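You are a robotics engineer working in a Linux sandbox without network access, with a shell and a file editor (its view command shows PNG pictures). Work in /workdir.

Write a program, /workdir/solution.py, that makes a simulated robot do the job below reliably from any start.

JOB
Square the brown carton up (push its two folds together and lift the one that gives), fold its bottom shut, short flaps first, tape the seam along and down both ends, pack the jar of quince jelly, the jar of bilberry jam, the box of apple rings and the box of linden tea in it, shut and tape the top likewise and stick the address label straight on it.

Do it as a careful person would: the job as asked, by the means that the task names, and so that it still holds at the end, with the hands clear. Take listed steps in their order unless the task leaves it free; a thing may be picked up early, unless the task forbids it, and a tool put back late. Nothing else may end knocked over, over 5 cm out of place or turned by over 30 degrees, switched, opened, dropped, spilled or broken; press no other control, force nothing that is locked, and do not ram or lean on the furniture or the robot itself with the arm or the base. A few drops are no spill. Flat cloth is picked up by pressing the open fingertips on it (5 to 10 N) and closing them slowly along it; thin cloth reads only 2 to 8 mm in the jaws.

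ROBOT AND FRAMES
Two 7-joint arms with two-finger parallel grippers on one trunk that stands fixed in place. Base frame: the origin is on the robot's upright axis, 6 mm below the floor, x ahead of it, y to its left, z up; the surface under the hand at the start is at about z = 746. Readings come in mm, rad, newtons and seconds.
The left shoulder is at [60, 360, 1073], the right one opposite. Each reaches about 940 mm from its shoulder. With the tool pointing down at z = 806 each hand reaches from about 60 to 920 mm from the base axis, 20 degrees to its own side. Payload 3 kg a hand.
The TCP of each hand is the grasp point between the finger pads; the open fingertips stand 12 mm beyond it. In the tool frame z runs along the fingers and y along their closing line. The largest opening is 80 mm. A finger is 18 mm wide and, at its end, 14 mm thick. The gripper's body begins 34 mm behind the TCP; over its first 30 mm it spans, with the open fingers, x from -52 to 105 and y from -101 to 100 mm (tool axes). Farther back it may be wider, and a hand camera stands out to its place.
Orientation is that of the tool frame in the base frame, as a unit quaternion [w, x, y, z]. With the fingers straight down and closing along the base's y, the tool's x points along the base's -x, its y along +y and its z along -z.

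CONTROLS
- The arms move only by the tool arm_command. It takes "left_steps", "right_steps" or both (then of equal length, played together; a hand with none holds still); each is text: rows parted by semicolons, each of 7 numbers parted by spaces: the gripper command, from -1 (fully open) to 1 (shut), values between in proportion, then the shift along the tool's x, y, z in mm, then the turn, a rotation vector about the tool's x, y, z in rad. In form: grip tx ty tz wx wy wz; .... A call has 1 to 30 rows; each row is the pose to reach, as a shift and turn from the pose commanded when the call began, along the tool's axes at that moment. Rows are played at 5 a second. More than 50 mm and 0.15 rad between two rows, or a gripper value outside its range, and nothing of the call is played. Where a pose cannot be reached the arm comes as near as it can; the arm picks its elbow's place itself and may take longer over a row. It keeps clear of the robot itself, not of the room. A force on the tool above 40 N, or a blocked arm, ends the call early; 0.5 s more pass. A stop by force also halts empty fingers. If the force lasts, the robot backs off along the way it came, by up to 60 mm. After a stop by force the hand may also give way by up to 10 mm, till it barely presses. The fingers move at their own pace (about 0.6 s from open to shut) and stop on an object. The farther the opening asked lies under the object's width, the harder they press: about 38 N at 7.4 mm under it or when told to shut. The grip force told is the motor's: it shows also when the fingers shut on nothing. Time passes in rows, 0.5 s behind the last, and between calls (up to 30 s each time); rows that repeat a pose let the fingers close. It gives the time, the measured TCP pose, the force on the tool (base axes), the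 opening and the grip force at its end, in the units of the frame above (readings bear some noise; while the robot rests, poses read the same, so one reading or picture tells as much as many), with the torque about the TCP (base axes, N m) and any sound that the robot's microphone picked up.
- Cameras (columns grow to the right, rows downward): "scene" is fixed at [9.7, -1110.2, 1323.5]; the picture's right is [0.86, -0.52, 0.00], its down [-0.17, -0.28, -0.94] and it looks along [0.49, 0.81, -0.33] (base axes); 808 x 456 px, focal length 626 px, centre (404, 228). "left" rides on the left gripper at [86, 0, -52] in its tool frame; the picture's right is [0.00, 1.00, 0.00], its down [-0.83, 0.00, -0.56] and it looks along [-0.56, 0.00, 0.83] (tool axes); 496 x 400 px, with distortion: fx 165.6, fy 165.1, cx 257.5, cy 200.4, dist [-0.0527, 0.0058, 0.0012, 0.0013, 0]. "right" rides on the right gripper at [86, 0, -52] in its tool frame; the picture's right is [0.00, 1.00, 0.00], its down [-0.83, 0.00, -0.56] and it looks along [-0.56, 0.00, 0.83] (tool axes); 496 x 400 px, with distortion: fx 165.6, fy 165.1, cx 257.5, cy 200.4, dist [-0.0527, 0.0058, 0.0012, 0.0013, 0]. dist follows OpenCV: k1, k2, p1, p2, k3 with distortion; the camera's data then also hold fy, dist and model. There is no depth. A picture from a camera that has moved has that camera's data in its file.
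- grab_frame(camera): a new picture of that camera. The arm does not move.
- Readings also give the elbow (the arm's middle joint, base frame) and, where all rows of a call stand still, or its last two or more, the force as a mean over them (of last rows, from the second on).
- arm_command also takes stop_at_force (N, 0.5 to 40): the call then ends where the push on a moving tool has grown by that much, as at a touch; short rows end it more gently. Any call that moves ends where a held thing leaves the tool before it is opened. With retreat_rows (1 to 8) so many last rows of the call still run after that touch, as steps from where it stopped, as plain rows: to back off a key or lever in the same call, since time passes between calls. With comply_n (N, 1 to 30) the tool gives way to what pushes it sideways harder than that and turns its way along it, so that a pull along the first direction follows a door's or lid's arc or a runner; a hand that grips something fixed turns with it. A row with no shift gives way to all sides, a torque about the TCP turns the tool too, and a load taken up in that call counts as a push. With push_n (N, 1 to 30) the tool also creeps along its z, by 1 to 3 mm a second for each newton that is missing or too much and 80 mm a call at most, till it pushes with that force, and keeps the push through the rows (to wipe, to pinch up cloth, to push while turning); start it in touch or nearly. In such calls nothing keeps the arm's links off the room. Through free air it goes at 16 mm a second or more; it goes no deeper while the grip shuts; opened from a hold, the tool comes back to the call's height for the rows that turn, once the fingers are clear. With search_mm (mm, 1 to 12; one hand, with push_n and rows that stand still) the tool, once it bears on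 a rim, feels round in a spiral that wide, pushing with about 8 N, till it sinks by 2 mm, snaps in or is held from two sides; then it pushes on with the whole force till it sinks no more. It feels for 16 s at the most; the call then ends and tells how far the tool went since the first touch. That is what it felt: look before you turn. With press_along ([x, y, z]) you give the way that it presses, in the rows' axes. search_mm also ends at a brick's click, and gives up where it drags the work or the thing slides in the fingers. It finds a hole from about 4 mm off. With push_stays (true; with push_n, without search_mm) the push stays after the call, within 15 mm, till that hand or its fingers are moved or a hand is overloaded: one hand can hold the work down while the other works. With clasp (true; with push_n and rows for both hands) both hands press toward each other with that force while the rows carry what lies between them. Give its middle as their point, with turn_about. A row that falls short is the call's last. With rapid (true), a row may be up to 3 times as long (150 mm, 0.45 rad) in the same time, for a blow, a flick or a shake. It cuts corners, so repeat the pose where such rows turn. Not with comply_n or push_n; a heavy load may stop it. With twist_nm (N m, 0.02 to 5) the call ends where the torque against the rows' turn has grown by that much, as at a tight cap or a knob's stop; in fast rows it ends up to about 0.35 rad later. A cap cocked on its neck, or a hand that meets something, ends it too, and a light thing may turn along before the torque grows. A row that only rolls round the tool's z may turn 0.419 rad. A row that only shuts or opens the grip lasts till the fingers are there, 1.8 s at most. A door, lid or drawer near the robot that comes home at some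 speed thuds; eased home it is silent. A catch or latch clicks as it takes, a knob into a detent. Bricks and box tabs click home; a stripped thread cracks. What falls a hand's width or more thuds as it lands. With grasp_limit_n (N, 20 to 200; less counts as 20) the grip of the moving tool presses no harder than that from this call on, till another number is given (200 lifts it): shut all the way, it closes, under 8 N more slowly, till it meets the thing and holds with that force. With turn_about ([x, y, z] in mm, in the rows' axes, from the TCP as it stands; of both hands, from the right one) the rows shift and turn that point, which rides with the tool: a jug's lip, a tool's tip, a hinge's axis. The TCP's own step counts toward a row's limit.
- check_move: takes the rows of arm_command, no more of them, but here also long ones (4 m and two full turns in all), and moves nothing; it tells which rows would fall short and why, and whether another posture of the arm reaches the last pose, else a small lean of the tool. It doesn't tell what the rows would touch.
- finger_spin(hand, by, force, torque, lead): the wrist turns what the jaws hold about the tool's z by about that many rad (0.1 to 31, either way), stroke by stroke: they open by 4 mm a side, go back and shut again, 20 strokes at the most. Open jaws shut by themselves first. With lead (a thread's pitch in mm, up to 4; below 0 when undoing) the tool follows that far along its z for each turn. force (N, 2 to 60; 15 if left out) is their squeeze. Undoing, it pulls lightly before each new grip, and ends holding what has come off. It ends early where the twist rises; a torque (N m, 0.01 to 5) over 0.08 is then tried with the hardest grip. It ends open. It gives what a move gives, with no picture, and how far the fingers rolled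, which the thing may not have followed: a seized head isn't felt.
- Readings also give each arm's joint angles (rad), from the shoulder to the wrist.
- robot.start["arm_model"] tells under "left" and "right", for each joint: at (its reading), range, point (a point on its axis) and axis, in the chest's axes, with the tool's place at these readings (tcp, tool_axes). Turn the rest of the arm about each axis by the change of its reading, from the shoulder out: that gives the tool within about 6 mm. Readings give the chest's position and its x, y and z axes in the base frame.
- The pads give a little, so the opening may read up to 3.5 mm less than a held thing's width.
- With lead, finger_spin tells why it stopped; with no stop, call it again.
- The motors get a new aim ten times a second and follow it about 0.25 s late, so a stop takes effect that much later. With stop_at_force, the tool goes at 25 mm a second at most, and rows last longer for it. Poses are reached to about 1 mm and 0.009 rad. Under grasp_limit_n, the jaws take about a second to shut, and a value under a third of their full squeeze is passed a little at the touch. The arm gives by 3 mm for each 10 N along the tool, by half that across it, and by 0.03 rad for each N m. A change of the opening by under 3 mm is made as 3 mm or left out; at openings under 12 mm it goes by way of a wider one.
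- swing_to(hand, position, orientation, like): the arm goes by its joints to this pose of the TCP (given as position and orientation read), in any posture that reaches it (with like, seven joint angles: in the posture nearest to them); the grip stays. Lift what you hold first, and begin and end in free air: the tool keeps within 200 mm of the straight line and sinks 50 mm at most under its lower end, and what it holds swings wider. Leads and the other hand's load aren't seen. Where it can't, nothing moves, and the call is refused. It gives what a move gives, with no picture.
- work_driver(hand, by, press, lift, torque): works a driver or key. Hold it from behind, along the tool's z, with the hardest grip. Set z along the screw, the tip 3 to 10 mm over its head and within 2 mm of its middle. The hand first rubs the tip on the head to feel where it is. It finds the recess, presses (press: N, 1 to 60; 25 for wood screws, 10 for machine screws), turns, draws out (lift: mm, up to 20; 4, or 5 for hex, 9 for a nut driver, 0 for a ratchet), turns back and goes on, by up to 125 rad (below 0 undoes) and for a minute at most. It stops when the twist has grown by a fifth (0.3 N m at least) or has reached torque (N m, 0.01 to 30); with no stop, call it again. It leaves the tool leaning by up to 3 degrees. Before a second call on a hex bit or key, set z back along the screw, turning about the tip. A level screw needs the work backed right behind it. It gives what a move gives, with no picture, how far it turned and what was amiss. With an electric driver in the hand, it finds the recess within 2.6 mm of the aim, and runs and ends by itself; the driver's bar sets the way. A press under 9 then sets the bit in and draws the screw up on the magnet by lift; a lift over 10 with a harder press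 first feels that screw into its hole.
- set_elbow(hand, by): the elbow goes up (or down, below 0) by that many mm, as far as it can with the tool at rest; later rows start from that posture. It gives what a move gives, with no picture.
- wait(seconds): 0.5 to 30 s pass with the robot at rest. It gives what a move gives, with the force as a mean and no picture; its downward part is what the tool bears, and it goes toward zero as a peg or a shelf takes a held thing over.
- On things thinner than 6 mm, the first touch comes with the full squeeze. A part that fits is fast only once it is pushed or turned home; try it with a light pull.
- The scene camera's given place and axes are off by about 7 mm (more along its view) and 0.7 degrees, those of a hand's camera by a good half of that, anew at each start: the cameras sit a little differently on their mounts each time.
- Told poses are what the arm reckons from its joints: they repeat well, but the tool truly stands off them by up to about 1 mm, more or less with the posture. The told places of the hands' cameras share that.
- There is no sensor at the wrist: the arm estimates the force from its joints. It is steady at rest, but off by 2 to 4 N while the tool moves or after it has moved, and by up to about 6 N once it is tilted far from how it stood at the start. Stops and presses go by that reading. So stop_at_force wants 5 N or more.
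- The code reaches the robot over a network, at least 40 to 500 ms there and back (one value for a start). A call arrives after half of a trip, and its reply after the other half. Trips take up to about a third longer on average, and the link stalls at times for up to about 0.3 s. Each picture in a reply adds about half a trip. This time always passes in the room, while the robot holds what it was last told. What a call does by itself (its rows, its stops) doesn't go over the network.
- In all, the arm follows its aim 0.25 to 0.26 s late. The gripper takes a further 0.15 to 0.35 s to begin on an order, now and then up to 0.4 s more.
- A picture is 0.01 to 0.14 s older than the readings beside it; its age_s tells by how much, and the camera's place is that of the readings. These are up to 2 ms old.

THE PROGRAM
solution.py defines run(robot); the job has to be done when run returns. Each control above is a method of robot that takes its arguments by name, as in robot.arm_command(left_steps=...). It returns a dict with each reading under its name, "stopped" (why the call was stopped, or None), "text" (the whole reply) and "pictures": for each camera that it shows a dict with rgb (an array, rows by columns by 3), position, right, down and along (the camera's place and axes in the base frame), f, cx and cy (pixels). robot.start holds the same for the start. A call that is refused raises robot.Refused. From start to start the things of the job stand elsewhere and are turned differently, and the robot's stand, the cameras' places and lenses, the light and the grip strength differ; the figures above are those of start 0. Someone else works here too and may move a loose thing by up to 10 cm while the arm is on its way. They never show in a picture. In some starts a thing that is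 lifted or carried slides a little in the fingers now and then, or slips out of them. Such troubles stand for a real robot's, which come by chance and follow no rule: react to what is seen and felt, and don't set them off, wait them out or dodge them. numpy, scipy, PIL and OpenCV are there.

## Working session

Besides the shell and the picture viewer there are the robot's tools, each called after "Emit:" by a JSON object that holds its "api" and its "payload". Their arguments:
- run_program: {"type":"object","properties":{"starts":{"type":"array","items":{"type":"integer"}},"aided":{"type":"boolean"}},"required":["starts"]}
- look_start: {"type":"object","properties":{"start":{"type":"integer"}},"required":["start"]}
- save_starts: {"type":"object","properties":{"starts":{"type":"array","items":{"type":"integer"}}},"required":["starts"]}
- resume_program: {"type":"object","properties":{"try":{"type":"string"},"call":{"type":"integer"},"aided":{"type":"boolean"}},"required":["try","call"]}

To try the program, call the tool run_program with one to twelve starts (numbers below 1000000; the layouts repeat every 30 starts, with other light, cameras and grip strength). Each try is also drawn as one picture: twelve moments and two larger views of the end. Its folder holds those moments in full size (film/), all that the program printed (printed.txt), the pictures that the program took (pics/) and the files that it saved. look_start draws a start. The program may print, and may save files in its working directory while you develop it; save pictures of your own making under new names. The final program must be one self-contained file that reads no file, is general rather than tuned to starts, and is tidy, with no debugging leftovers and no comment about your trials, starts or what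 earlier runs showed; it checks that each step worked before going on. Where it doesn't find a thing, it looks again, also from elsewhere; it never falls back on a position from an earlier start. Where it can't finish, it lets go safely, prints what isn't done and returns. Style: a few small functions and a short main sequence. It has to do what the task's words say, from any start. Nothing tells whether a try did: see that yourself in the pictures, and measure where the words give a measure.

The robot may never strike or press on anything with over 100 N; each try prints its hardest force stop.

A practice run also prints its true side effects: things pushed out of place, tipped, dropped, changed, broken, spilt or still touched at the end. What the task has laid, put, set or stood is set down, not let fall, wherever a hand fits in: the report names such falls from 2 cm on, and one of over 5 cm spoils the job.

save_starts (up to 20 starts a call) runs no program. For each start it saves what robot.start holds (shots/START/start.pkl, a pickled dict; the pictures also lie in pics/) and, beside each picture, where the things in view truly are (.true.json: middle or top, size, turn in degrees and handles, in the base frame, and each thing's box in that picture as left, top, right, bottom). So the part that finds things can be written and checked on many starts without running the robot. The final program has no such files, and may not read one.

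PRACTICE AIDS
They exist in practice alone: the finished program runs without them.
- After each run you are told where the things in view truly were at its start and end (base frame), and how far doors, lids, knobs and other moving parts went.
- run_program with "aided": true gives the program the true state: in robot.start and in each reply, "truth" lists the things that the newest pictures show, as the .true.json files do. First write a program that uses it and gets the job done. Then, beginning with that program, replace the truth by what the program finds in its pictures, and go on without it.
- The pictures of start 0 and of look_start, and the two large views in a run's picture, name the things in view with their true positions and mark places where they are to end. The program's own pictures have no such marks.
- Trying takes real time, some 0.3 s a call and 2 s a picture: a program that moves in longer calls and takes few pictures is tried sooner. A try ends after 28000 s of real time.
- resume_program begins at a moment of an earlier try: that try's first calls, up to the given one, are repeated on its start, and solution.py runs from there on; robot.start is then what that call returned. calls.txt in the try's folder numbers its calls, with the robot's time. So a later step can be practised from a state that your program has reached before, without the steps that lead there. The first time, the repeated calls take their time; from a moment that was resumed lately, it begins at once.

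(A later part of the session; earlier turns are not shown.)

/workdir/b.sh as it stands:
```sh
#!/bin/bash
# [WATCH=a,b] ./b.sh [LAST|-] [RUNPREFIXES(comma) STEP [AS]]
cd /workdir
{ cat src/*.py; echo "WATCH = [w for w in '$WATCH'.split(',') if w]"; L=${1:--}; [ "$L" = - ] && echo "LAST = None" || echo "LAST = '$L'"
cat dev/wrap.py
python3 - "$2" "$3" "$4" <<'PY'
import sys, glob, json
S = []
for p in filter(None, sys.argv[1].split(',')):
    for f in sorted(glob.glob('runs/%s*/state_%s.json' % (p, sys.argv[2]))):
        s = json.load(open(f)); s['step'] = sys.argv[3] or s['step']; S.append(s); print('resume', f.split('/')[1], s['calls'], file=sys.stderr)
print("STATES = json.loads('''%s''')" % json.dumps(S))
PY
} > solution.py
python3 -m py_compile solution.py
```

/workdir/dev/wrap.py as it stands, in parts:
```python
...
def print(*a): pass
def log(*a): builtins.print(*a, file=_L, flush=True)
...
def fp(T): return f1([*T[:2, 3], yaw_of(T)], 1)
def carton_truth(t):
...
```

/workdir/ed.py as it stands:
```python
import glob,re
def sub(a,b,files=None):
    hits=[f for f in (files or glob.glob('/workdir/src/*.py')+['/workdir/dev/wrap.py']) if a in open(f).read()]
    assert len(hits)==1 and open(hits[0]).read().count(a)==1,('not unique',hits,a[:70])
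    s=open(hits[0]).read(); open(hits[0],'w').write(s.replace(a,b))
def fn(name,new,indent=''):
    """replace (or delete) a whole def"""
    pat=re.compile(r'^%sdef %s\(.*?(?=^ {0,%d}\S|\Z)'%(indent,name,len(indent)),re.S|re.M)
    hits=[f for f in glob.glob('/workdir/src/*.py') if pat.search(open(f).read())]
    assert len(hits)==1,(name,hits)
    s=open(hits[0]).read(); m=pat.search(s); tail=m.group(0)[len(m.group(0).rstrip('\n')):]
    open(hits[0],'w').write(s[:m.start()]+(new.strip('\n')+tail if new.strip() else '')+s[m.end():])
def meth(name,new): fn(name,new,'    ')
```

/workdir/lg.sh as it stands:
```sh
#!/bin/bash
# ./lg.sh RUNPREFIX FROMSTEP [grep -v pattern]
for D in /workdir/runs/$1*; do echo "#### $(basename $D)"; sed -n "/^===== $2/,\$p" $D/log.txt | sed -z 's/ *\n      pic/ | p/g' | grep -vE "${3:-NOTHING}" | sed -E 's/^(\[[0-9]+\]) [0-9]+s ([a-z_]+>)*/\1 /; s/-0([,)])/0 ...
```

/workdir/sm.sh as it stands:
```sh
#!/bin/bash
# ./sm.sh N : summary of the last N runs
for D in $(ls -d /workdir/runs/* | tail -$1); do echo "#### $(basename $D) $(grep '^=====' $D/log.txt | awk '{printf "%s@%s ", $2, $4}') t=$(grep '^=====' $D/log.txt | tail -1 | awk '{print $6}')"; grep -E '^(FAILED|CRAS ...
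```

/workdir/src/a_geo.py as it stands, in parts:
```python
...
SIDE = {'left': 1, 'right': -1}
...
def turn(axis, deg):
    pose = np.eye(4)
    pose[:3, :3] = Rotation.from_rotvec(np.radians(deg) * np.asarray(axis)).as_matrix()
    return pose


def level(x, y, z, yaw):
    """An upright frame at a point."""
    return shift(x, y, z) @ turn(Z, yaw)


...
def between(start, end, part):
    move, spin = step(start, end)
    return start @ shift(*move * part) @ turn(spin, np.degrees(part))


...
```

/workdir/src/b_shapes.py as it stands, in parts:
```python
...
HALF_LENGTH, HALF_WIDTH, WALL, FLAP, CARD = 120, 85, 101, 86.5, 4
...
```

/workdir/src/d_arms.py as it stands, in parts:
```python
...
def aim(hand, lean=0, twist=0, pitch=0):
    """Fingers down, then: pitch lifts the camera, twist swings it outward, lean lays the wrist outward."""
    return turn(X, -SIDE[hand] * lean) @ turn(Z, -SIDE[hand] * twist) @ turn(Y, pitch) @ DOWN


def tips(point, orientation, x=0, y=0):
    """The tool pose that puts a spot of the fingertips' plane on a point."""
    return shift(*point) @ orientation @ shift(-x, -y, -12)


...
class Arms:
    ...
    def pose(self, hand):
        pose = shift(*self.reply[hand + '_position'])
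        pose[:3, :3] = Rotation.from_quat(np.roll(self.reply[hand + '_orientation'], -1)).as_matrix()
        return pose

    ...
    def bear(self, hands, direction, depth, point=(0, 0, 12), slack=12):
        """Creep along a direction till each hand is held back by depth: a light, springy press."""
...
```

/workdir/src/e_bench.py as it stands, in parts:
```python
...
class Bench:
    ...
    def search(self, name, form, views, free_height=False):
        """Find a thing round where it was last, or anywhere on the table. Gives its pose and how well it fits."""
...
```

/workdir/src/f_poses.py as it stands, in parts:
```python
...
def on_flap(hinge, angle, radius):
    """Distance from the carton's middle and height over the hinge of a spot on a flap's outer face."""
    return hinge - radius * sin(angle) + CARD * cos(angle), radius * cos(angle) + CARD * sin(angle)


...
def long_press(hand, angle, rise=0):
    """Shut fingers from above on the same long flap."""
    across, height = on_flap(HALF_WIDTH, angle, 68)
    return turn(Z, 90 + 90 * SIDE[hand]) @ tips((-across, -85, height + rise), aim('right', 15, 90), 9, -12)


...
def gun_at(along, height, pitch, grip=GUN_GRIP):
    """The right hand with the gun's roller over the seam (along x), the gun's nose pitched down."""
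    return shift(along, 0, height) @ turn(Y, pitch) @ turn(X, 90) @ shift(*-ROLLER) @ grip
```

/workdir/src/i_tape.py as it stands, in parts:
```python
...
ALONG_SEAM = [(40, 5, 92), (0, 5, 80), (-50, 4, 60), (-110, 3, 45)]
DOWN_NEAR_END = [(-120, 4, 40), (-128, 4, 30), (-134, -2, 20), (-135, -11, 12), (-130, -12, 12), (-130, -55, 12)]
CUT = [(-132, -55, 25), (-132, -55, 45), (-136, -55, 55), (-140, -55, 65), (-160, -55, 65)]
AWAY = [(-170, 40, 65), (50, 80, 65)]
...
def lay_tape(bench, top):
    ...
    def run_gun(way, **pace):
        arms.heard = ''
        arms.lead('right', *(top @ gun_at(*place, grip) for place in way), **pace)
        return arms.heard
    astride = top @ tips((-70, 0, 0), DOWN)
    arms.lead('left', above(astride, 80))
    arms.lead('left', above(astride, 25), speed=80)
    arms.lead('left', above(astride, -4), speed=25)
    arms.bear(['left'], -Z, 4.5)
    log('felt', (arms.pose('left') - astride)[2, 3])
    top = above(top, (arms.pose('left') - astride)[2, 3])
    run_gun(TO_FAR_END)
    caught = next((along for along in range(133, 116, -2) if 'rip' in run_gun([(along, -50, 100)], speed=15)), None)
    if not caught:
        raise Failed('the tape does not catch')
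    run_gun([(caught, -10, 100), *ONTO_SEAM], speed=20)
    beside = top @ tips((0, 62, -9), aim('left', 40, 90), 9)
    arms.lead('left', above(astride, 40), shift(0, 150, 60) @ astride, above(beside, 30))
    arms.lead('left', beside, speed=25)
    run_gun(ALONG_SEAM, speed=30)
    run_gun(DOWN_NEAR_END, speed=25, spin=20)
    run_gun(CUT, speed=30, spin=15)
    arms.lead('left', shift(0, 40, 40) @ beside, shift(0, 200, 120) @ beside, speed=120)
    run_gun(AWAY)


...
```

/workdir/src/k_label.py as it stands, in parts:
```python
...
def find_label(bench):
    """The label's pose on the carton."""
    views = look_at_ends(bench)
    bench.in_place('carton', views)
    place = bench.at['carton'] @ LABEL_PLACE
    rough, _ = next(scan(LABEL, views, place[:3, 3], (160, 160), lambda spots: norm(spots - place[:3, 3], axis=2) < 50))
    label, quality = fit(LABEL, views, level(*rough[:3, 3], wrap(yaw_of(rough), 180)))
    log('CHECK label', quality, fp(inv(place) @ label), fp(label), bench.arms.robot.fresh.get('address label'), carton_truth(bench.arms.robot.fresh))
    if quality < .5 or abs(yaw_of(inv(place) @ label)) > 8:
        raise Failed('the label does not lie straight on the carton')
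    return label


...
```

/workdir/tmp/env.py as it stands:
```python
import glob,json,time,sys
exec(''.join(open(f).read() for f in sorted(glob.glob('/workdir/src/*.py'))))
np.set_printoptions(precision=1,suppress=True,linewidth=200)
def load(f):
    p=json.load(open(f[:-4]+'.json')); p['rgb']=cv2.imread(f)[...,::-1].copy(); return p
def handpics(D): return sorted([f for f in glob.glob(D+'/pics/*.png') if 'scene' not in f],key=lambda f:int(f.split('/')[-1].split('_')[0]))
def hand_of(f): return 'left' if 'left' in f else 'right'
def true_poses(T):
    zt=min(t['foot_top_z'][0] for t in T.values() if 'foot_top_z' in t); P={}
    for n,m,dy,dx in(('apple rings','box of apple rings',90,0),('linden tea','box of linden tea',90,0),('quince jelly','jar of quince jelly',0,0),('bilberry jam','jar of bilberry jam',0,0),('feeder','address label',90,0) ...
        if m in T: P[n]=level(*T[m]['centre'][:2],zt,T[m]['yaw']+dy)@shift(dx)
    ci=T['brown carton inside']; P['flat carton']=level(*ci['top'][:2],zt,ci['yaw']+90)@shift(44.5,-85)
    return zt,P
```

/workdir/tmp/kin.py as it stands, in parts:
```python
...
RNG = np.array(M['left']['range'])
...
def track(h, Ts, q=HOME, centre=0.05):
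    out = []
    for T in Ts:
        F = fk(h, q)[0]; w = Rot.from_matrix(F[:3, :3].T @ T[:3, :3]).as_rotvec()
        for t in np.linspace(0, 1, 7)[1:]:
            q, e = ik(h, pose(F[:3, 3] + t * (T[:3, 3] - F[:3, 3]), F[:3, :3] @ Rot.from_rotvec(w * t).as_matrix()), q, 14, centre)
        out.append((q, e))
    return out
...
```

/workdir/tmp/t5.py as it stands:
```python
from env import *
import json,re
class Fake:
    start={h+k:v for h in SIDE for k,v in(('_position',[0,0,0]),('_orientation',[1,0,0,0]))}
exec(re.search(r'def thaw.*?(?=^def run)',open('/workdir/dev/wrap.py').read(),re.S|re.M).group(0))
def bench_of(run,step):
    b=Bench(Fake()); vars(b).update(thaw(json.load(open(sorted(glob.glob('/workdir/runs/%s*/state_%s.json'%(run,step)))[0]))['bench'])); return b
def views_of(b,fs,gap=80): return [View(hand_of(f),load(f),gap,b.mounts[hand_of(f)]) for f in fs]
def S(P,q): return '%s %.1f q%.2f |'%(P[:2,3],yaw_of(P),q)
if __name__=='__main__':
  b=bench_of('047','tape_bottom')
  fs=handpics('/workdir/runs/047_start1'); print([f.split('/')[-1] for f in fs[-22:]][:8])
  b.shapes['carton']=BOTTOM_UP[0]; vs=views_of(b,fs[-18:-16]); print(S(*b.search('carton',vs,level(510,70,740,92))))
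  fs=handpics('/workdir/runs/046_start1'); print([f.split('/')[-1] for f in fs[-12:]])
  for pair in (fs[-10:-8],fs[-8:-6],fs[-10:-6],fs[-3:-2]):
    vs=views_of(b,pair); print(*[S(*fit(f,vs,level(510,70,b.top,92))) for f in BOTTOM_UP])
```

View /workdir/tmp/m.png

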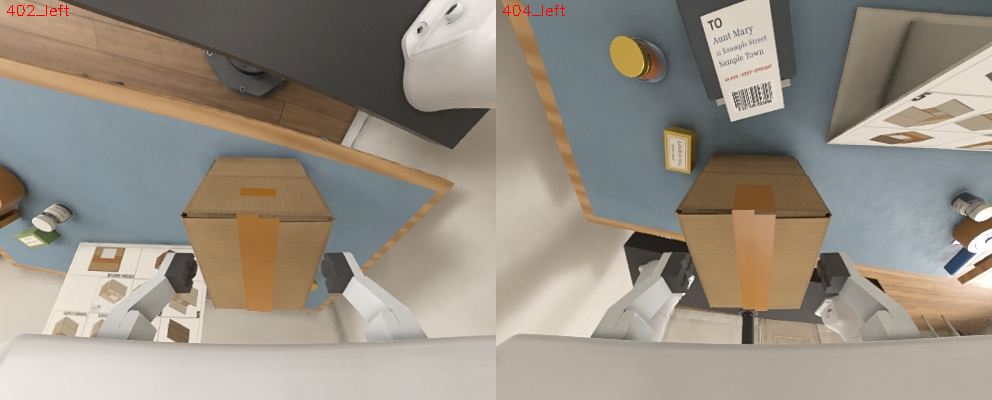

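```bash
cd /workdir; for r in 067_start3 067_start9 067_start13 062_start0 062_start9; do ./lg.sh $r tape_bottom | grep 'run_gun' | sed -E 's/.*run_gun:[0-9]+ R//; s/ g22//; s/E\([^)]*\)//; s/## heard://' | head -12 | tr '\n' '|' | cut -c1-520; echo; done
```

```text
(724,129,1051) e(0,0,-1) F(0,2,-8) |(708,126,1051) e(0,0,0) F(1,2,-7) |(706,126,1052) e(1,0,0) F(3,3,-7) |(704,125,1052) e(1,0,1) F(4,3,-7)  rip|(623,112,1118) e(0,0,4) F(0,2,4)  rip|(309,63,1090) e(0,0,3) F(0,2,0)  rip, rip, rip, rip, rip|(224,50,953) e(-3,0,-1) F(-7,0,-8)  rip|(314,63,1053) e(-1,-1,0) F(0,2,-7) |(522,96,1187) e(0,0,-1) F(0,1,-6) |(721,141,1049) e(0,0,0) F(-1,2,-8) |(705,138,1050) e(1,0,0) F(2,3,-8) |(704,137,1050) e(2,0,0) F(4,3,-8)  rip|

(720,101,1052) |(703,99,1052)  rip|(618,88,1118) e(1,0,5) F(3,-1,7)  rip, rip|(303,50,1091) e(-1,0,3) F(3,0,4)  rip, rip, rip, rip, rip|(218,39,953) e(-3,-1,-2) F(-4,0,-3)  rip|(309,50,1054) |(518,76,1189) |

(735,104,1046) e(0,0,0) F(2,0,-7) |(721,102,1047) e(2,0,1) F(8,1,-7)  rip|(633,93,1113) e(0,0,4) F(3,0,5)  rip, rip|(318,56,1084) e(0,0,2) F(2,0,1)  rip, rip, rip, rip|(234,46,948) e(-2,0,0) F(-3,1,-5) |(324,57,1048) e(0,0,0) F(3,0,-6) |(532,80,1183) e(0,-1,0) F(1,0,-6) |(740,112,1042) e(0,0,0) F(1,0,-7) |(724,109,1043) e(0,-1,0) F(5,-1,-6) |(722,109,1043) e(1,0,1) F(6,0,-7) |(721,109,1044) e(2,0,1) F(7,0,-6)  rip|(638,98,1113) e(0,0,8) F(4,0,8)  rip, rip|

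(744,61,1050) e(0,0,0) F(1,1,-7) |(728,59,1050) e(1,-1,0) F(6,1,-6)  rip|(641,53,1116) e(0,0,4) F(1,1,4)  rip, rip|(325,28,1088) e(0,0,3) F(1,3,0)  rip, rip, rip, rip|(241,21,951) e(-1,0,0) F(-1,1,-6)  rip|(330,28,1051) e(0,0,0) F(0,1,-6) |(541,44,1186) |(748,54,966) e(0,0,0) F(1,2,-6) |(733,54,966) e(2,0,0) F(5,3,-5)  rip|(645,51,1032) e(0,1,3) F(3,1,4)  rip, rip|(328,39,1004) e(0,0,2) F(2,2,1)  rip, rip, rip, rip|(242,35,868) e(-2,-1,0) F(-5,1,-5)  rip|

(720,101,1053) |(703,99,1052) |(702,99,1053) |(700,99,1053) e(2,0,1) F(7,0,-4)  rip|(618,88,1119) e(1,0,5) F(4,0,6)  rip, rip|(303,49,1091) e(0,0,3) F(3,0,5)  rip, rip, rip, rip, rip|(218,37,953) e(-2,-2,-1) F(-6,0,-3)  rip|(309,50,1054) |(517,76,1189) |(722,98,969) |(706,96,969) |(704,96,969) |
```

```bash
cd /workdir; for r in 067_start3 067_start9 067_start13 062_start0 062_start9; do ./lg.sh $r tape_bottom | grep -B1 'rip, rip, rip' | grep lay_tape: | sed -E 's/.*lay_tape:[0-9]+ L//; s/ g80//' | head -2 | tr '\n' '|'; done
python3 - <<'E'
from ed import *
sub("""DOWN_NEAR_END = [(-120, 4, 40), (-128, 4, 30), (-134, -2, 20), (-135, -11, 12), (-130, -12, 12), (-130, -55, 12)]
CUT = [(-132, -55, 25),""","""TO_NEAR_END = [(-120, 4, 40), (-128, 4, 30), (-134, -2, 20), (-135, -11, 12), (-130, -12, 12)]
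CUT = [(-130, -55, 12), (-132, -55, 25),""")
sub("""    run_gun(DOWN_NEAR_END, speed=25, spin=20)
    run_gun(CUT, speed=30, spin=15)
""","""    run_gun(TO_NEAR_END, speed=25, spin=20)
    top = arms.bear(['right'], top[:3, 0], 2.4)['right'] @ inv(gun_at(*TO_NEAR_END[-1], grip))
    run_gun(CUT, speed=25, spin=15)
""")
sub("""    log('felt', (arms.pose('left') - astride)[2, 3])
""","")
E
./b.sh - 067_start4,067_start10 tape_bottom
```

```text
(504,153,951) e(0,0,7) F(-5,1,17) g79 |(500,158,951) e(0,0,9) F(-6,0,21) |(501,133,953) e(0,0,7) F(-5,1,17) |(516,138,946) e(0,0,6) F(-5,0,16) |(520,142,946) e(0,-1,8) F(-6,-1,23) |(526,100,950) e(0,0,7) F(-4,0,18) |(532,103,866) e(0,0,6) F(-3,1,16) |(500,133,953) e(0,0,7) F(-4,1,18) |(504,134,869) e(0,0,6) F(-6,0,16) |resume 067_start4 157
resume 067_start10 193
```

Emit:
{"api": "resume_program", "payload": {"try": "067_start4", "call": 157, "aided": true}}

```text
start 4: the program ran to its end; ended at 1176 s after 416 calls; force stops 4, the hardest at 57 N; side effects: none; picture: runs/070_start4/film.png
truly, at the start (base frame, mm): brown carton middle [398.0, 49.0, 734.0], turned -78.0 degrees; jar of quince jelly middle [387.0, 241.0, 764.0], turned 167.0 degrees; brown carton inside top [355.0, 40.0, 821.0], turned -78.0 degrees; jar of bilberry jam middle [532.0, -302.0, 764.0], turned -124.0 degrees; box of apple rings middle [408.0, -340.0, 753.0], turned -149.0 degrees; box of linden tea middle [516.0, 335.0, 751.0], turned 95.0 degrees; address label middle [673.0, 248.0, 808.0], turned -59.0 degrees; leaflet middle [762.0, -103.0, 865.0], turned -73.0 degrees; brown carton left top flap middle [479.0, 103.0, 741.0], turned to 0.0 degrees (shut 90.0, open 0.0); brown carton left wall middle [391.0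, 84.0, 741.0], turned to 2.0 degrees (shut 90.0, open 0.0); brown carton right top flap middle [529.0, -132.0, 737.0], turned to -0.0 degrees (shut 90.0, open 0.0); brown carton back top flap middle [526.0, -97.0, 744.0], turned to 0.0 degrees (shut 90.0, open 0.0); brown carton front top flap middle [490.0, 69.0, 734.0], turned to 0.0 degrees (shut 90.0, open 0.0); label feeder middle [695.0, 261.0, 770.0], turned -59.0 degrees; brown carton right wall middle [442.0, -151.0, 737.0], turned to 2.0 degrees (shut 90.0, open 0.0); brown carton back wall middle [434.0, -117.0, 744.0], turned to 178.0 degrees (shut 90.0, open 0.0)
truly, at the end (base frame, mm): brown carton middle [417.0, 206.0, 785.0], turned 10.0 degrees; address label middle [673.0, 248.0, 808.0], turned -59.0 degrees; brown carton front top flap middle [424.0, 164.0, 836.0], turned to 90.2 degrees (shut 90.0, open 0.0); brown carton right top flap middle [513.0, 133.0, 832.0], turned to 90.0 degrees (shut 90.0, open 0.0); brown carton back top flap middle [446.0, 79.0, 836.0], turned to 90.2 degrees (shut 90.0, open 0.0); brown carton left top flap middle [357.0, 109.0, 832.0], turned to 90.0 degrees (shut 90.0, open 0.0); brown carton right wall middle [555.0, 142.0, 785.0], turned to 87.7 degrees (shut 90.0, open 0.0); blue tape gun middle [508.0, -499.0, 762.0], turned 19.0 degrees; brown carton left wall middle [315.0, 101.0, 785.0], turned to 87.7 degrees (shut 90.0, open 0.0); label feeder middle [695.0, 261.0, 770.0], turned -59.0 degrees; brown carton back wall middle [453.0, 36.0, 785.0], turned to 92.3 degrees (shut 90.0, open 0.0); brown carton back bottom flap middle [446.0, 79.0, 734.0], turned to 90.0 degrees (shut 90.0, open 0.0); leaflet middle [763.0, -107.0, 865.0], turned -74.0 degrees
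truly, parts that move: brown carton left top flap turns from 90 (shut) to 0 (open) degrees: 0 at the start, 0 to 91.5 on the way, 90 at the end; brown carton left wall turns from 90 (shut) to 0 (open) degrees: 2 at the start, 2 to 87.9 on the way, 87.7 at the end; brown carton right top flap turns from 90 (shut) to 0 (open) degrees: -0 at the start, -0 to 92 on the way, 90 at the end; brown carton back top flap turns from 90 (shut) to 0 (open) degrees: 0 at the start, -1.7 to 90.3 on the way, 90.2 at the end; brown carton front top flap turns from 90 (shut) to 0 (open) degrees: 0 at the start, 0 to 90.3 on the way, 90.2 at the end; brown carton right wall turns from 90 (shut) to 0 (open) degrees: 2 at the start, 2 to 87.9 on the way, 87.7 at the end; brown carton back wall turns from 90 (shut) to 0 (open) degrees: 178 at the start, 92.1 to 178 on the way, 92.3 at the end; brown carton right bottom flap turns from 90 (shut) to 0 (open) degrees: 88.4 at the start, 88.4 to 90 on the way, 89.7 at the end
FAILED stick_label
```

```bash
cd /workdir; T=12 W=420 ./sm.sh 1
```

```text
#### 070_start4 tape_bottom@157 turn_over@230 pack@264 fold_top@359 tape_top@406 stick_label@505  t=1056.7
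CHECK gun 0.440625 [ -3.1 -0. 28. 139.4 -51.5 28.9] [-1.5 0.4 29.6] 37.2
[421] slide_shut:1154 L(385,142,851) e(0,0,0) F(-4,-1,16) g0 R(495,11,853) e(0,0,0) F(3,-3,1) g0 ## stopped in row 13 (left hand): the force on the tool passed its limit at 57 N (the readings are from after the stop); the commanded pose is now the measured one
RETRY tape_top stopped in row 13 (left hand): the force on the tool passed its limit at 57 N (the readings are from after the stop); the commanded pose is now the me
CHECK gun 0.465625 [ -2.1 -0. 28.3 140.4 -51.5 29.2] [-1.3 0.9 30. ] 37.1
[519] slide_shut:1154 L(344,151,851) e(0,0,0) F(2,1,2) g1 R(512,136,852) e(0,0,0) F(1,0,-0) g0 ## stopped in row 2 (left hand): the force on the tool passed its limit at 52 N (the readings are from after the stop); the commanded pose is now the measured one
RETRY stick_label stopped in row 2 (left hand): the force on the tool passed its limit at 52 N (the readings are from after the stop); the commanded pose is now the mea
[541] slide_shut:1154 L(344,149,851) e(0,0,0) F(-0,-1,4) g10 R(510,128,852) e(0,0,0) F(1,1,-2) g0 ## stopped in row 2 (left hand): the force on the tool passed its limit at 50 N (the readings are from after the stop); the commanded pose is now the measured one
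RETRY stick_label stopped in row 2 (left hand): the force on the tool passed its limit at 50 N (the readings are from after the stop); the commanded pose is now the mea
[563] slide_shut:1154 L(347,146,851) e(0,0,0) F(-2,2,9) g9 R(512,118,852) e(0,0,0) F(-0,-0,1) g0 ## stopped in row 2 (left hand): the force on the tool passed its limit at 50 N (the readings are from after the stop); the commanded pose is now the measured one
RETRY stick_label stopped in row 2 (left hand): the force on the tool passed its limit at 50 N (the readings are from after the stop); the commanded pose is now the mea
FAILED stick_label gave up
```

```bash
cd /workdir; sed -n 1154p solution.py; W=170 ./lg.sh 070_start4 tape_top | grep -B9 -m1 RETRY | cut -c1-170; echo; W=170 ./lg.sh 070_start4 stick_label | grep -B8 -m1 RETRY | cut -c1-170; grep -n 'leaflet' runs/070_start4/log.txt | head -3
```

```text
            arms.move(*(moved(between(start, end, t) @ inv(start), press) for t in np.linspace(.1, 1, 10)),
[413] slide_shut:1148 L(536,70,948) g0 R(369,-89,948) g0 
 [415] see carton True (.50,.49) (451.2,-9.2,-0.0) true lt=88 rt=89 B ft=32 bt=36 w=88 c(452.0,-8.5,785.0) yaw-1
[416] slide_shut:1151 L(495,71,894) g0 R(407,-89,894) g0 
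[417] slide_shut:1152 L(480,71,854) g0 R(423,-89,855) e(0,0,2) F(1,0,4) g0 
[418] bear:1153 L(479,71,851) e(-1,0,2) F(-2,2,6) g0 R(423,-88,852) e(1,0,2) F(2,-2,4) g0 
[419] bear:1153 L(479,71,851) e(-1,0,4) F(-4,3,12) g0 R(423,-89,851) e(0,0,3) F(0,-1,8) g0 
[420] bear:1153 L(479,71,851) e(-1,0,5) F(-4,3,12) g0 R(423,-89,851) e(0,0,4) F(0,-1,12) g0 
[421] slide_shut:1154 L(385,142,851) e(0,0,0) F(-4,-1,16) g0 R(495,11,853) g0 ## stopped in row 13 (left hand): the force on the tool passed its limit at 57 N (the readin
 q [[1.257, 0.054, -0.518, 2.885, 0.52, -0.073, -0.26], [0.707, 0.445, -0.051, 2.047, 0.363, 0.789, -2.26]]
RETRY tape_top stopped in row 13 (left hand): the force on the tool passed its limit at 57 N (the readings are from after the stop); the commanded pose is now the me

[512] slide_shut:1148 L(324,206,948) g0 R(521,86,948) g0 
 [514] see carton True (.60,.68) (426.7,144.5,105.2) true rb=90 S B T w=88 c(426.0,144.0,785.0) yaw-75
[515] slide_shut:1151 L(338,165,894) g0 R(514,124,894) g0 
[516] slide_shut:1152 L(342,151,853) g0 R(511,138,853) g0 
[517] bear:1153 L(342,151,851) e(0,0,2) F(-3,5,14) g0 R(511,138,852) e(0,0,3) F(-1,-1,5) g0 
[518] bear:1153 L(342,151,850) e(0,0,4) F(-9,11,34) g0 R(511,138,851) e(0,0,4) F(-2,-2,7) g0 
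[519] slide_shut:1154 L(344,151,851) g1 R(512,136,852) g0 ## stopped in row 2 (left hand): the force on the tool passed its limit at 52 N (the readings are from after the
 q [[-0.524, -0.216, 1.281, 2.957, -0.091, 0.12, 1.121], [0.679, 0.768, 0.154, 1.48, 0.028, 1.121, -2.615]]
RETRY stick_label stopped in row 2 (left hand): the force on the tool passed its limit at 52 N (the readings are from after the stop); the commanded pose is now the mea
```

```bash
cd /workdir/tmp; cat > k10.py <<'E'
import kin
from env import *
def lp(hand,lean):
    across,height=on_flap(HALF_WIDTH,92,68)
    return turn(Z,90+90*SIDE[hand])@tips((-across,-85,height),aim('right',lean,90),9,-12)
print(kin.RNG.T)
for goal in ((426,144,105),(510,75,98),(590,10,88)):
  for H in (105,188):
    for h,lean in (('left',15),('left',0),('left',-6),('right',15),('right',22)):
        a,b=level(450,-10,735+H,0),level(*goal[:2],735+H,goal[2])
        out=kin.track(h,[between(a,b,t)@lp(h,lean) for t in np.linspace(0,1,5)])
        q=np.array([o[0] for o in out]); print(goal,H,h,lean,'q4 %.2f..%.2f'%(q[:,3].min(),q[:,3].max()),'q6 %.2f'%q[:,5].min(),'e %.3f'%max(o[1] for o in out)) if H==105 or h=='right' and lean==22 else 0
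E
python3 k10.py
```

```text
[[-2.9 -1.7 -2.9  0.1 -2.9 -0.6 -3.6]
 [ 2.9  1.7  2.9  3.   2.9  3.1  2.1]]
(426, 144, 105) 105 left 15 q4 2.44..2.89 q6 -0.02 e 0.000
(426, 144, 105) 105 left 0 q4 2.36..2.88 q6 0.34 e 0.000
(426, 144, 105) 105 left -6 q4 2.31..2.83 q6 0.45 e 0.000
(426, 144, 105) 105 right 15 q4 1.48..2.62 q6 0.30 e 0.000
(426, 144, 105) 105 right 22 q4 1.32..2.60 q6 0.33 e 0.000
(426, 144, 105) 188 right 22 q4 1.28..2.65 q6 0.49 e 0.000
(510, 75, 98) 105 left 15 q4 2.44..2.72 q6 0.05 e 0.000
(510, 75, 98) 105 left 0 q4 2.36..2.57 q6 0.43 e 0.000
(510, 75, 98) 105 left -6 q4 2.31..2.49 q6 0.56 e 0.000
(510, 75, 98) 105 right 15 q4 1.43..2.62 q6 0.30 e 0.000
(510, 75, 98) 105 right 22 q4 1.26..2.60 q6 0.33 e 0.000
(510, 75, 98) 188 right 22 q4 1.22..2.65 q6 0.49 e 0.000
(590, 10, 88) 105 left 15 q4 2.36..2.51 q6 0.14 e 0.000
(590, 10, 88) 105 left 0 q4 2.20..2.37 q6 0.51 e 0.000
(590, 10, 88) 105 left -6 q4 2.13..2.31 q6 0.62 e 0.000
(590, 10, 88) 105 right 15 q4 1.31..2.62 q6 0.30 e 0.000
(590, 10, 88) 105 right 22 q4 1.11..2.60 q6 0.33 e 0.000
(590, 10, 88) 188 right 22 q4 1.06..2.65 q6 0.49 e 0.000
```

```bash
cd /workdir; python3 - <<'E'
from ed import *
sub("""    return turn(Z, 90 + 90 * SIDE[hand]) @ tips((-across, -85, height + rise), aim('right', 15, 90), 9, -12)""",
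"""    orientation = aim('right', 15 if hand == 'right' else 0, 90)
    return turn(Z, 90 + 90 * SIDE[hand]) @ tips((-across, -85, height + rise), orientation, 9, -12)""")
import glob,re,collections
M=collections.defaultdict(list)
for f in glob.glob('runs/06[27]_*/log.txt')+glob.glob('runs/070*/log.txt'):
    if 'start26' in f: continue
    m={}
    for l in open(f):
        r=re.search(r's (\S+):\d+ .*E\((-?\d+),(\d+),',l)
        if r: k=r.group(1).split('>')[-2:]; k='>'.join(k); m[k]=max(m.get(k,0),int(r.group(3)))
    for k,v in m.items(): M[k].append(v)
print({k:sorted(v)[-3:] for k,v in M.items() if max(v)>495})
E
cd tmp; cat > k11.py <<'E'
from t5 import *
import os
seen={}
for f in sorted(glob.glob('/workdir/runs/0[56]*/state_make_room.json')):
    try: b=bench_of(f.split('/')[3],'make_room'); c=b.table.corners[::2,:2]; c=c[np.argsort(-c[:,1])[:2]]; c=c[np.argsort(c[:,0])]; seen[int(f.split('start')[1].split('/')[0])]=c.round().astype(int).ravel().tolist()
    except Exception as e: pass
print(sorted(seen.items()))
E
python3 k11.py
```

```text
{'tape>slide_shut': [500, 562], 'square_up': [493, 565], '>lay_tape': [533], 'lay_tape>run_gun': [534], 'set_down>travel': [514], 'set_down>feel': [514], 'let_go>grip': [514], 'set_down>let_go': [514]}
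[(0, [420, 540, 1044, 540]), (1, [385, 536, 1012, 477]), (2, [369, 557, 1002, 528]), (3, [354, 666, 998, 604]), (4, [258, 548, 883, 580]), (5, [382, 659, 1013, 673]), (6, [411, 615, 1037, 573]), (7, [362, 666, 987, 642]), (8, [417, 564, 1043, 506]), (9, [371, 573, 997, 529]), (10, [449, 493, 1077, 438]), (11, [332, 622, 954, 579]), (12, [437, 545, 1056, 471]), (13, [452, 483, 1069, 413]), (26, [261, 530, 884, 552])]
```

```bash
cd /workdir; for s in 067_start4 067_start11 067_start3; do grep '^squaring' runs/$s/log.txt | cut -c1-30; ./lg.sh $s square_up | sed '/===== fold_bottom/,$d' | grep 'E(' | sed -E 's/ R\(.*E\(/ E(/' | cut -c1-90 | head -8; done; python3 - <<'E'
import re
for i,l in enumerate(open('/workdir/runs/067_start4/calls.txt')):
    if 104<=i<=111: print(l[:100].strip())
E
```

```text
squaring(440.0,55.0,0.0) room 
squaring(470.0,70.0,0.0) room 
squaring(515.0,40.0,6.0) room 
105 198.8 s arm_command
106 200.2 s arm_command
107 206.4 s arm_command
108 207.4 s set_elbow
109 211.6 s arm_command
110 215.8 s arm_command
111 218.6 s arm_command
112 223.7 s arm_command
```

```bash
cd /workdir; grep -HE 'E\(-?[0-9]+,5[0-9][0-9],' runs/06[27]_*/log.txt runs/070*/log.txt | grep -v 'start26\|lay_tape\|set_down' | sed -E 's/ e\(.*E\(/ E(/' | cut -c6-150 | head -8
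```

```text
062_start0/log.txt:[117] 253s square_up:966 L(411,123,880) E(232,537,1287) 
062_start0/log.txt:[119] 259s square_up:970 L(460,38,849) E(324,500,1204) 
062_start0/log.txt:[120] 264s square_up:971 L(407,137,850) E(241,565,1251) 
062_start0/log.txt:[121] 266s square_up:972 R(580,-182,969) E(242,565,1251) 
062_start0/log.txt:[431] 936s tape_top>tape>slide_shut:1075 L(580,144,960) E(242,500,1306) 
062_start9/log.txt:[459] 966s tape_top>tape>slide_shut:1075 L(549,177,964) E(221,562,1273) 
```

```bash
cd /workdir; WATCH=label ./b.sh - 070_start4 stick_label
```

```text
resume 070_start4 505
```

Emit:
{"api": "resume_program", "payload": {"try": "070_start4", "call": 505, "aided": true}}

```text
start 4: the program ran to its end; ended at 1270 s after 127 calls; force stops 1, the hardest at 57 N; side effects: none; picture: runs/071_start4/film.png
truly, at the start (base frame, mm): brown carton middle [398.0, 49.0, 734.0], turned -78.0 degrees; jar of quince jelly middle [387.0, 241.0, 764.0], turned 167.0 degrees; brown carton inside top [355.0, 40.0, 821.0], turned -78.0 degrees; jar of bilberry jam middle [532.0, -302.0, 764.0], turned -124.0 degrees; box of apple rings middle [408.0, -340.0, 753.0], turned -149.0 degrees; box of linden tea middle [516.0, 335.0, 751.0], turned 95.0 degrees; address label middle [673.0, 248.0, 808.0], turned -59.0 degrees; leaflet middle [762.0, -103.0, 865.0], turned -73.0 degrees; brown carton left top flap middle [479.0, 103.0, 741.0], turned to 0.0 degrees (shut 90.0, open 0.0); brown carton left wall middle [391.0, 84.0, 741.0], turned to 2.0 degrees (shut 90.0, open 0.0); brown carton right top flap middle [529.0, -132.0, 737.0], turned to -0.0 degrees (shut 90.0, open 0.0); brown carton back top flap middle [526.0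, -97.0, 744.0], turned to 0.0 degrees (shut 90.0, open 0.0); brown carton front top flap middle [490.0, 69.0, 734.0], turned to 0.0 degrees (shut 90.0, open 0.0); label feeder middle [695.0, 261.0, 770.0], turned -59.0 degrees; brown carton right wall middle [442.0, -151.0, 737.0], turned to 2.0 degrees (shut 90.0, open 0.0); brown carton back wall middle [434.0, -117.0, 744.0], turned to 178.0 degrees (shut 90.0, open 0.0)
truly, at the end (base frame, mm): brown carton middle [449.0, 78.0, 785.0], turned 1.0 degrees; address label middle [453.0, 36.0, 838.0], turned -90.0 degrees; brown carton back top flap middle [456.0, -52.0, 836.0], turned to 90.2 degrees (shut 90.0, open 0.0); brown carton back wall middle [457.0, -96.0, 785.0], turned to 92.3 degrees (shut 90.0, open 0.0); brown carton front top flap middle [449.0, 35.0, 836.0], turned to 90.2 degrees (shut 90.0, open 0.0); blue tape gun middle [508.0, -499.0, 762.0], turned 19.0 degrees; brown carton right top flap middle [531.0, -10.0, 832.0], turned to 89.9 degrees (shut 90.0, open 0.0); label feeder middle [695.0, 261.0, 770.0], turned -59.0 degrees; brown carton left top flap middle [374.0, -8.0, 832.0], turned to 89.9 degrees (shut 90.0, open 0.0); brown carton back bottom flap middle [456.0, -52.0, 734.0], turned to 90.0 degrees (shut 90.0, open 0.0); brown carton right wall middle [575.0, -8.0, 785.0], turned to 87.7 degrees (shut 90.0, open 0.0); brown carton left wall middle [331.0, -10.0, 785.0], turned to 87.7 degrees (shut 90.0, open 0.0); leaflet middle [763.0, -107.0, 865.0], turned -74.0 degrees
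truly, parts that move: brown carton left top flap turns from 90 (shut) to 0 (open) degrees: 0 at the start, 0 to 91.5 on the way, 89.9 at the end; brown carton left wall turns from 90 (shut) to 0 (open) degrees: 2 at the start, 2 to 87.9 on the way, 87.7 at the end; brown carton right top flap turns from 90 (shut) to 0 (open) degrees: -0 at the start, -0 to 92 on the way, 89.9 at the end; brown carton back top flap turns from 90 (shut) to 0 (open) degrees: 0 at the start, -1.7 to 90.3 on the way, 90.2 at the end; brown carton front top flap turns from 90 (shut) to 0 (open) degrees: 0 at the start, 0 to 90.3 on the way, 90.2 at the end; brown carton right wall turns from 90 (shut) to 0 (open) degrees: 2 at the start, 2 to 87.9 on the way, 87.7 at the end; brown carton back wall turns from 90 (shut) to 0 (open) degrees: 178 at the start, 92.1 to 178 on the way, 92.3 at the end; brown carton right bottom flap turns from 90 (shut) to 0 (open) degrees: 88.4 at the start, 88.4 to 90 on the way, 89.7 at the end
```

```bash
cd /workdir; T=12 W=520 ./sm.sh 1
```

```text
#### 071_start4 stick_label@505 end@629  t=1268.7
CHECK label 0.6875 (-5.4,2.7,-1.1) (449.4,35.5,0.2) None 
CHECK label 0.71875 (-3.6,3.1,-1.5) (449.8,35.6,0.1) None 
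```

```bash
cd /workdir; python3 - <<'E'
from ed import *
sub(""", fp(label), bench.arms.robot.fresh.get('address label'), carton_truth(bench.arms.robot.fresh))""",")")
E
sed -i "s/CHECK tape 1.0 1.0 1.0|/CHECK tape 1.0 1.0 1.0|CHECK gun 0.[45]|/" sm.sh; ./b.sh
```

```text
(no output)
```

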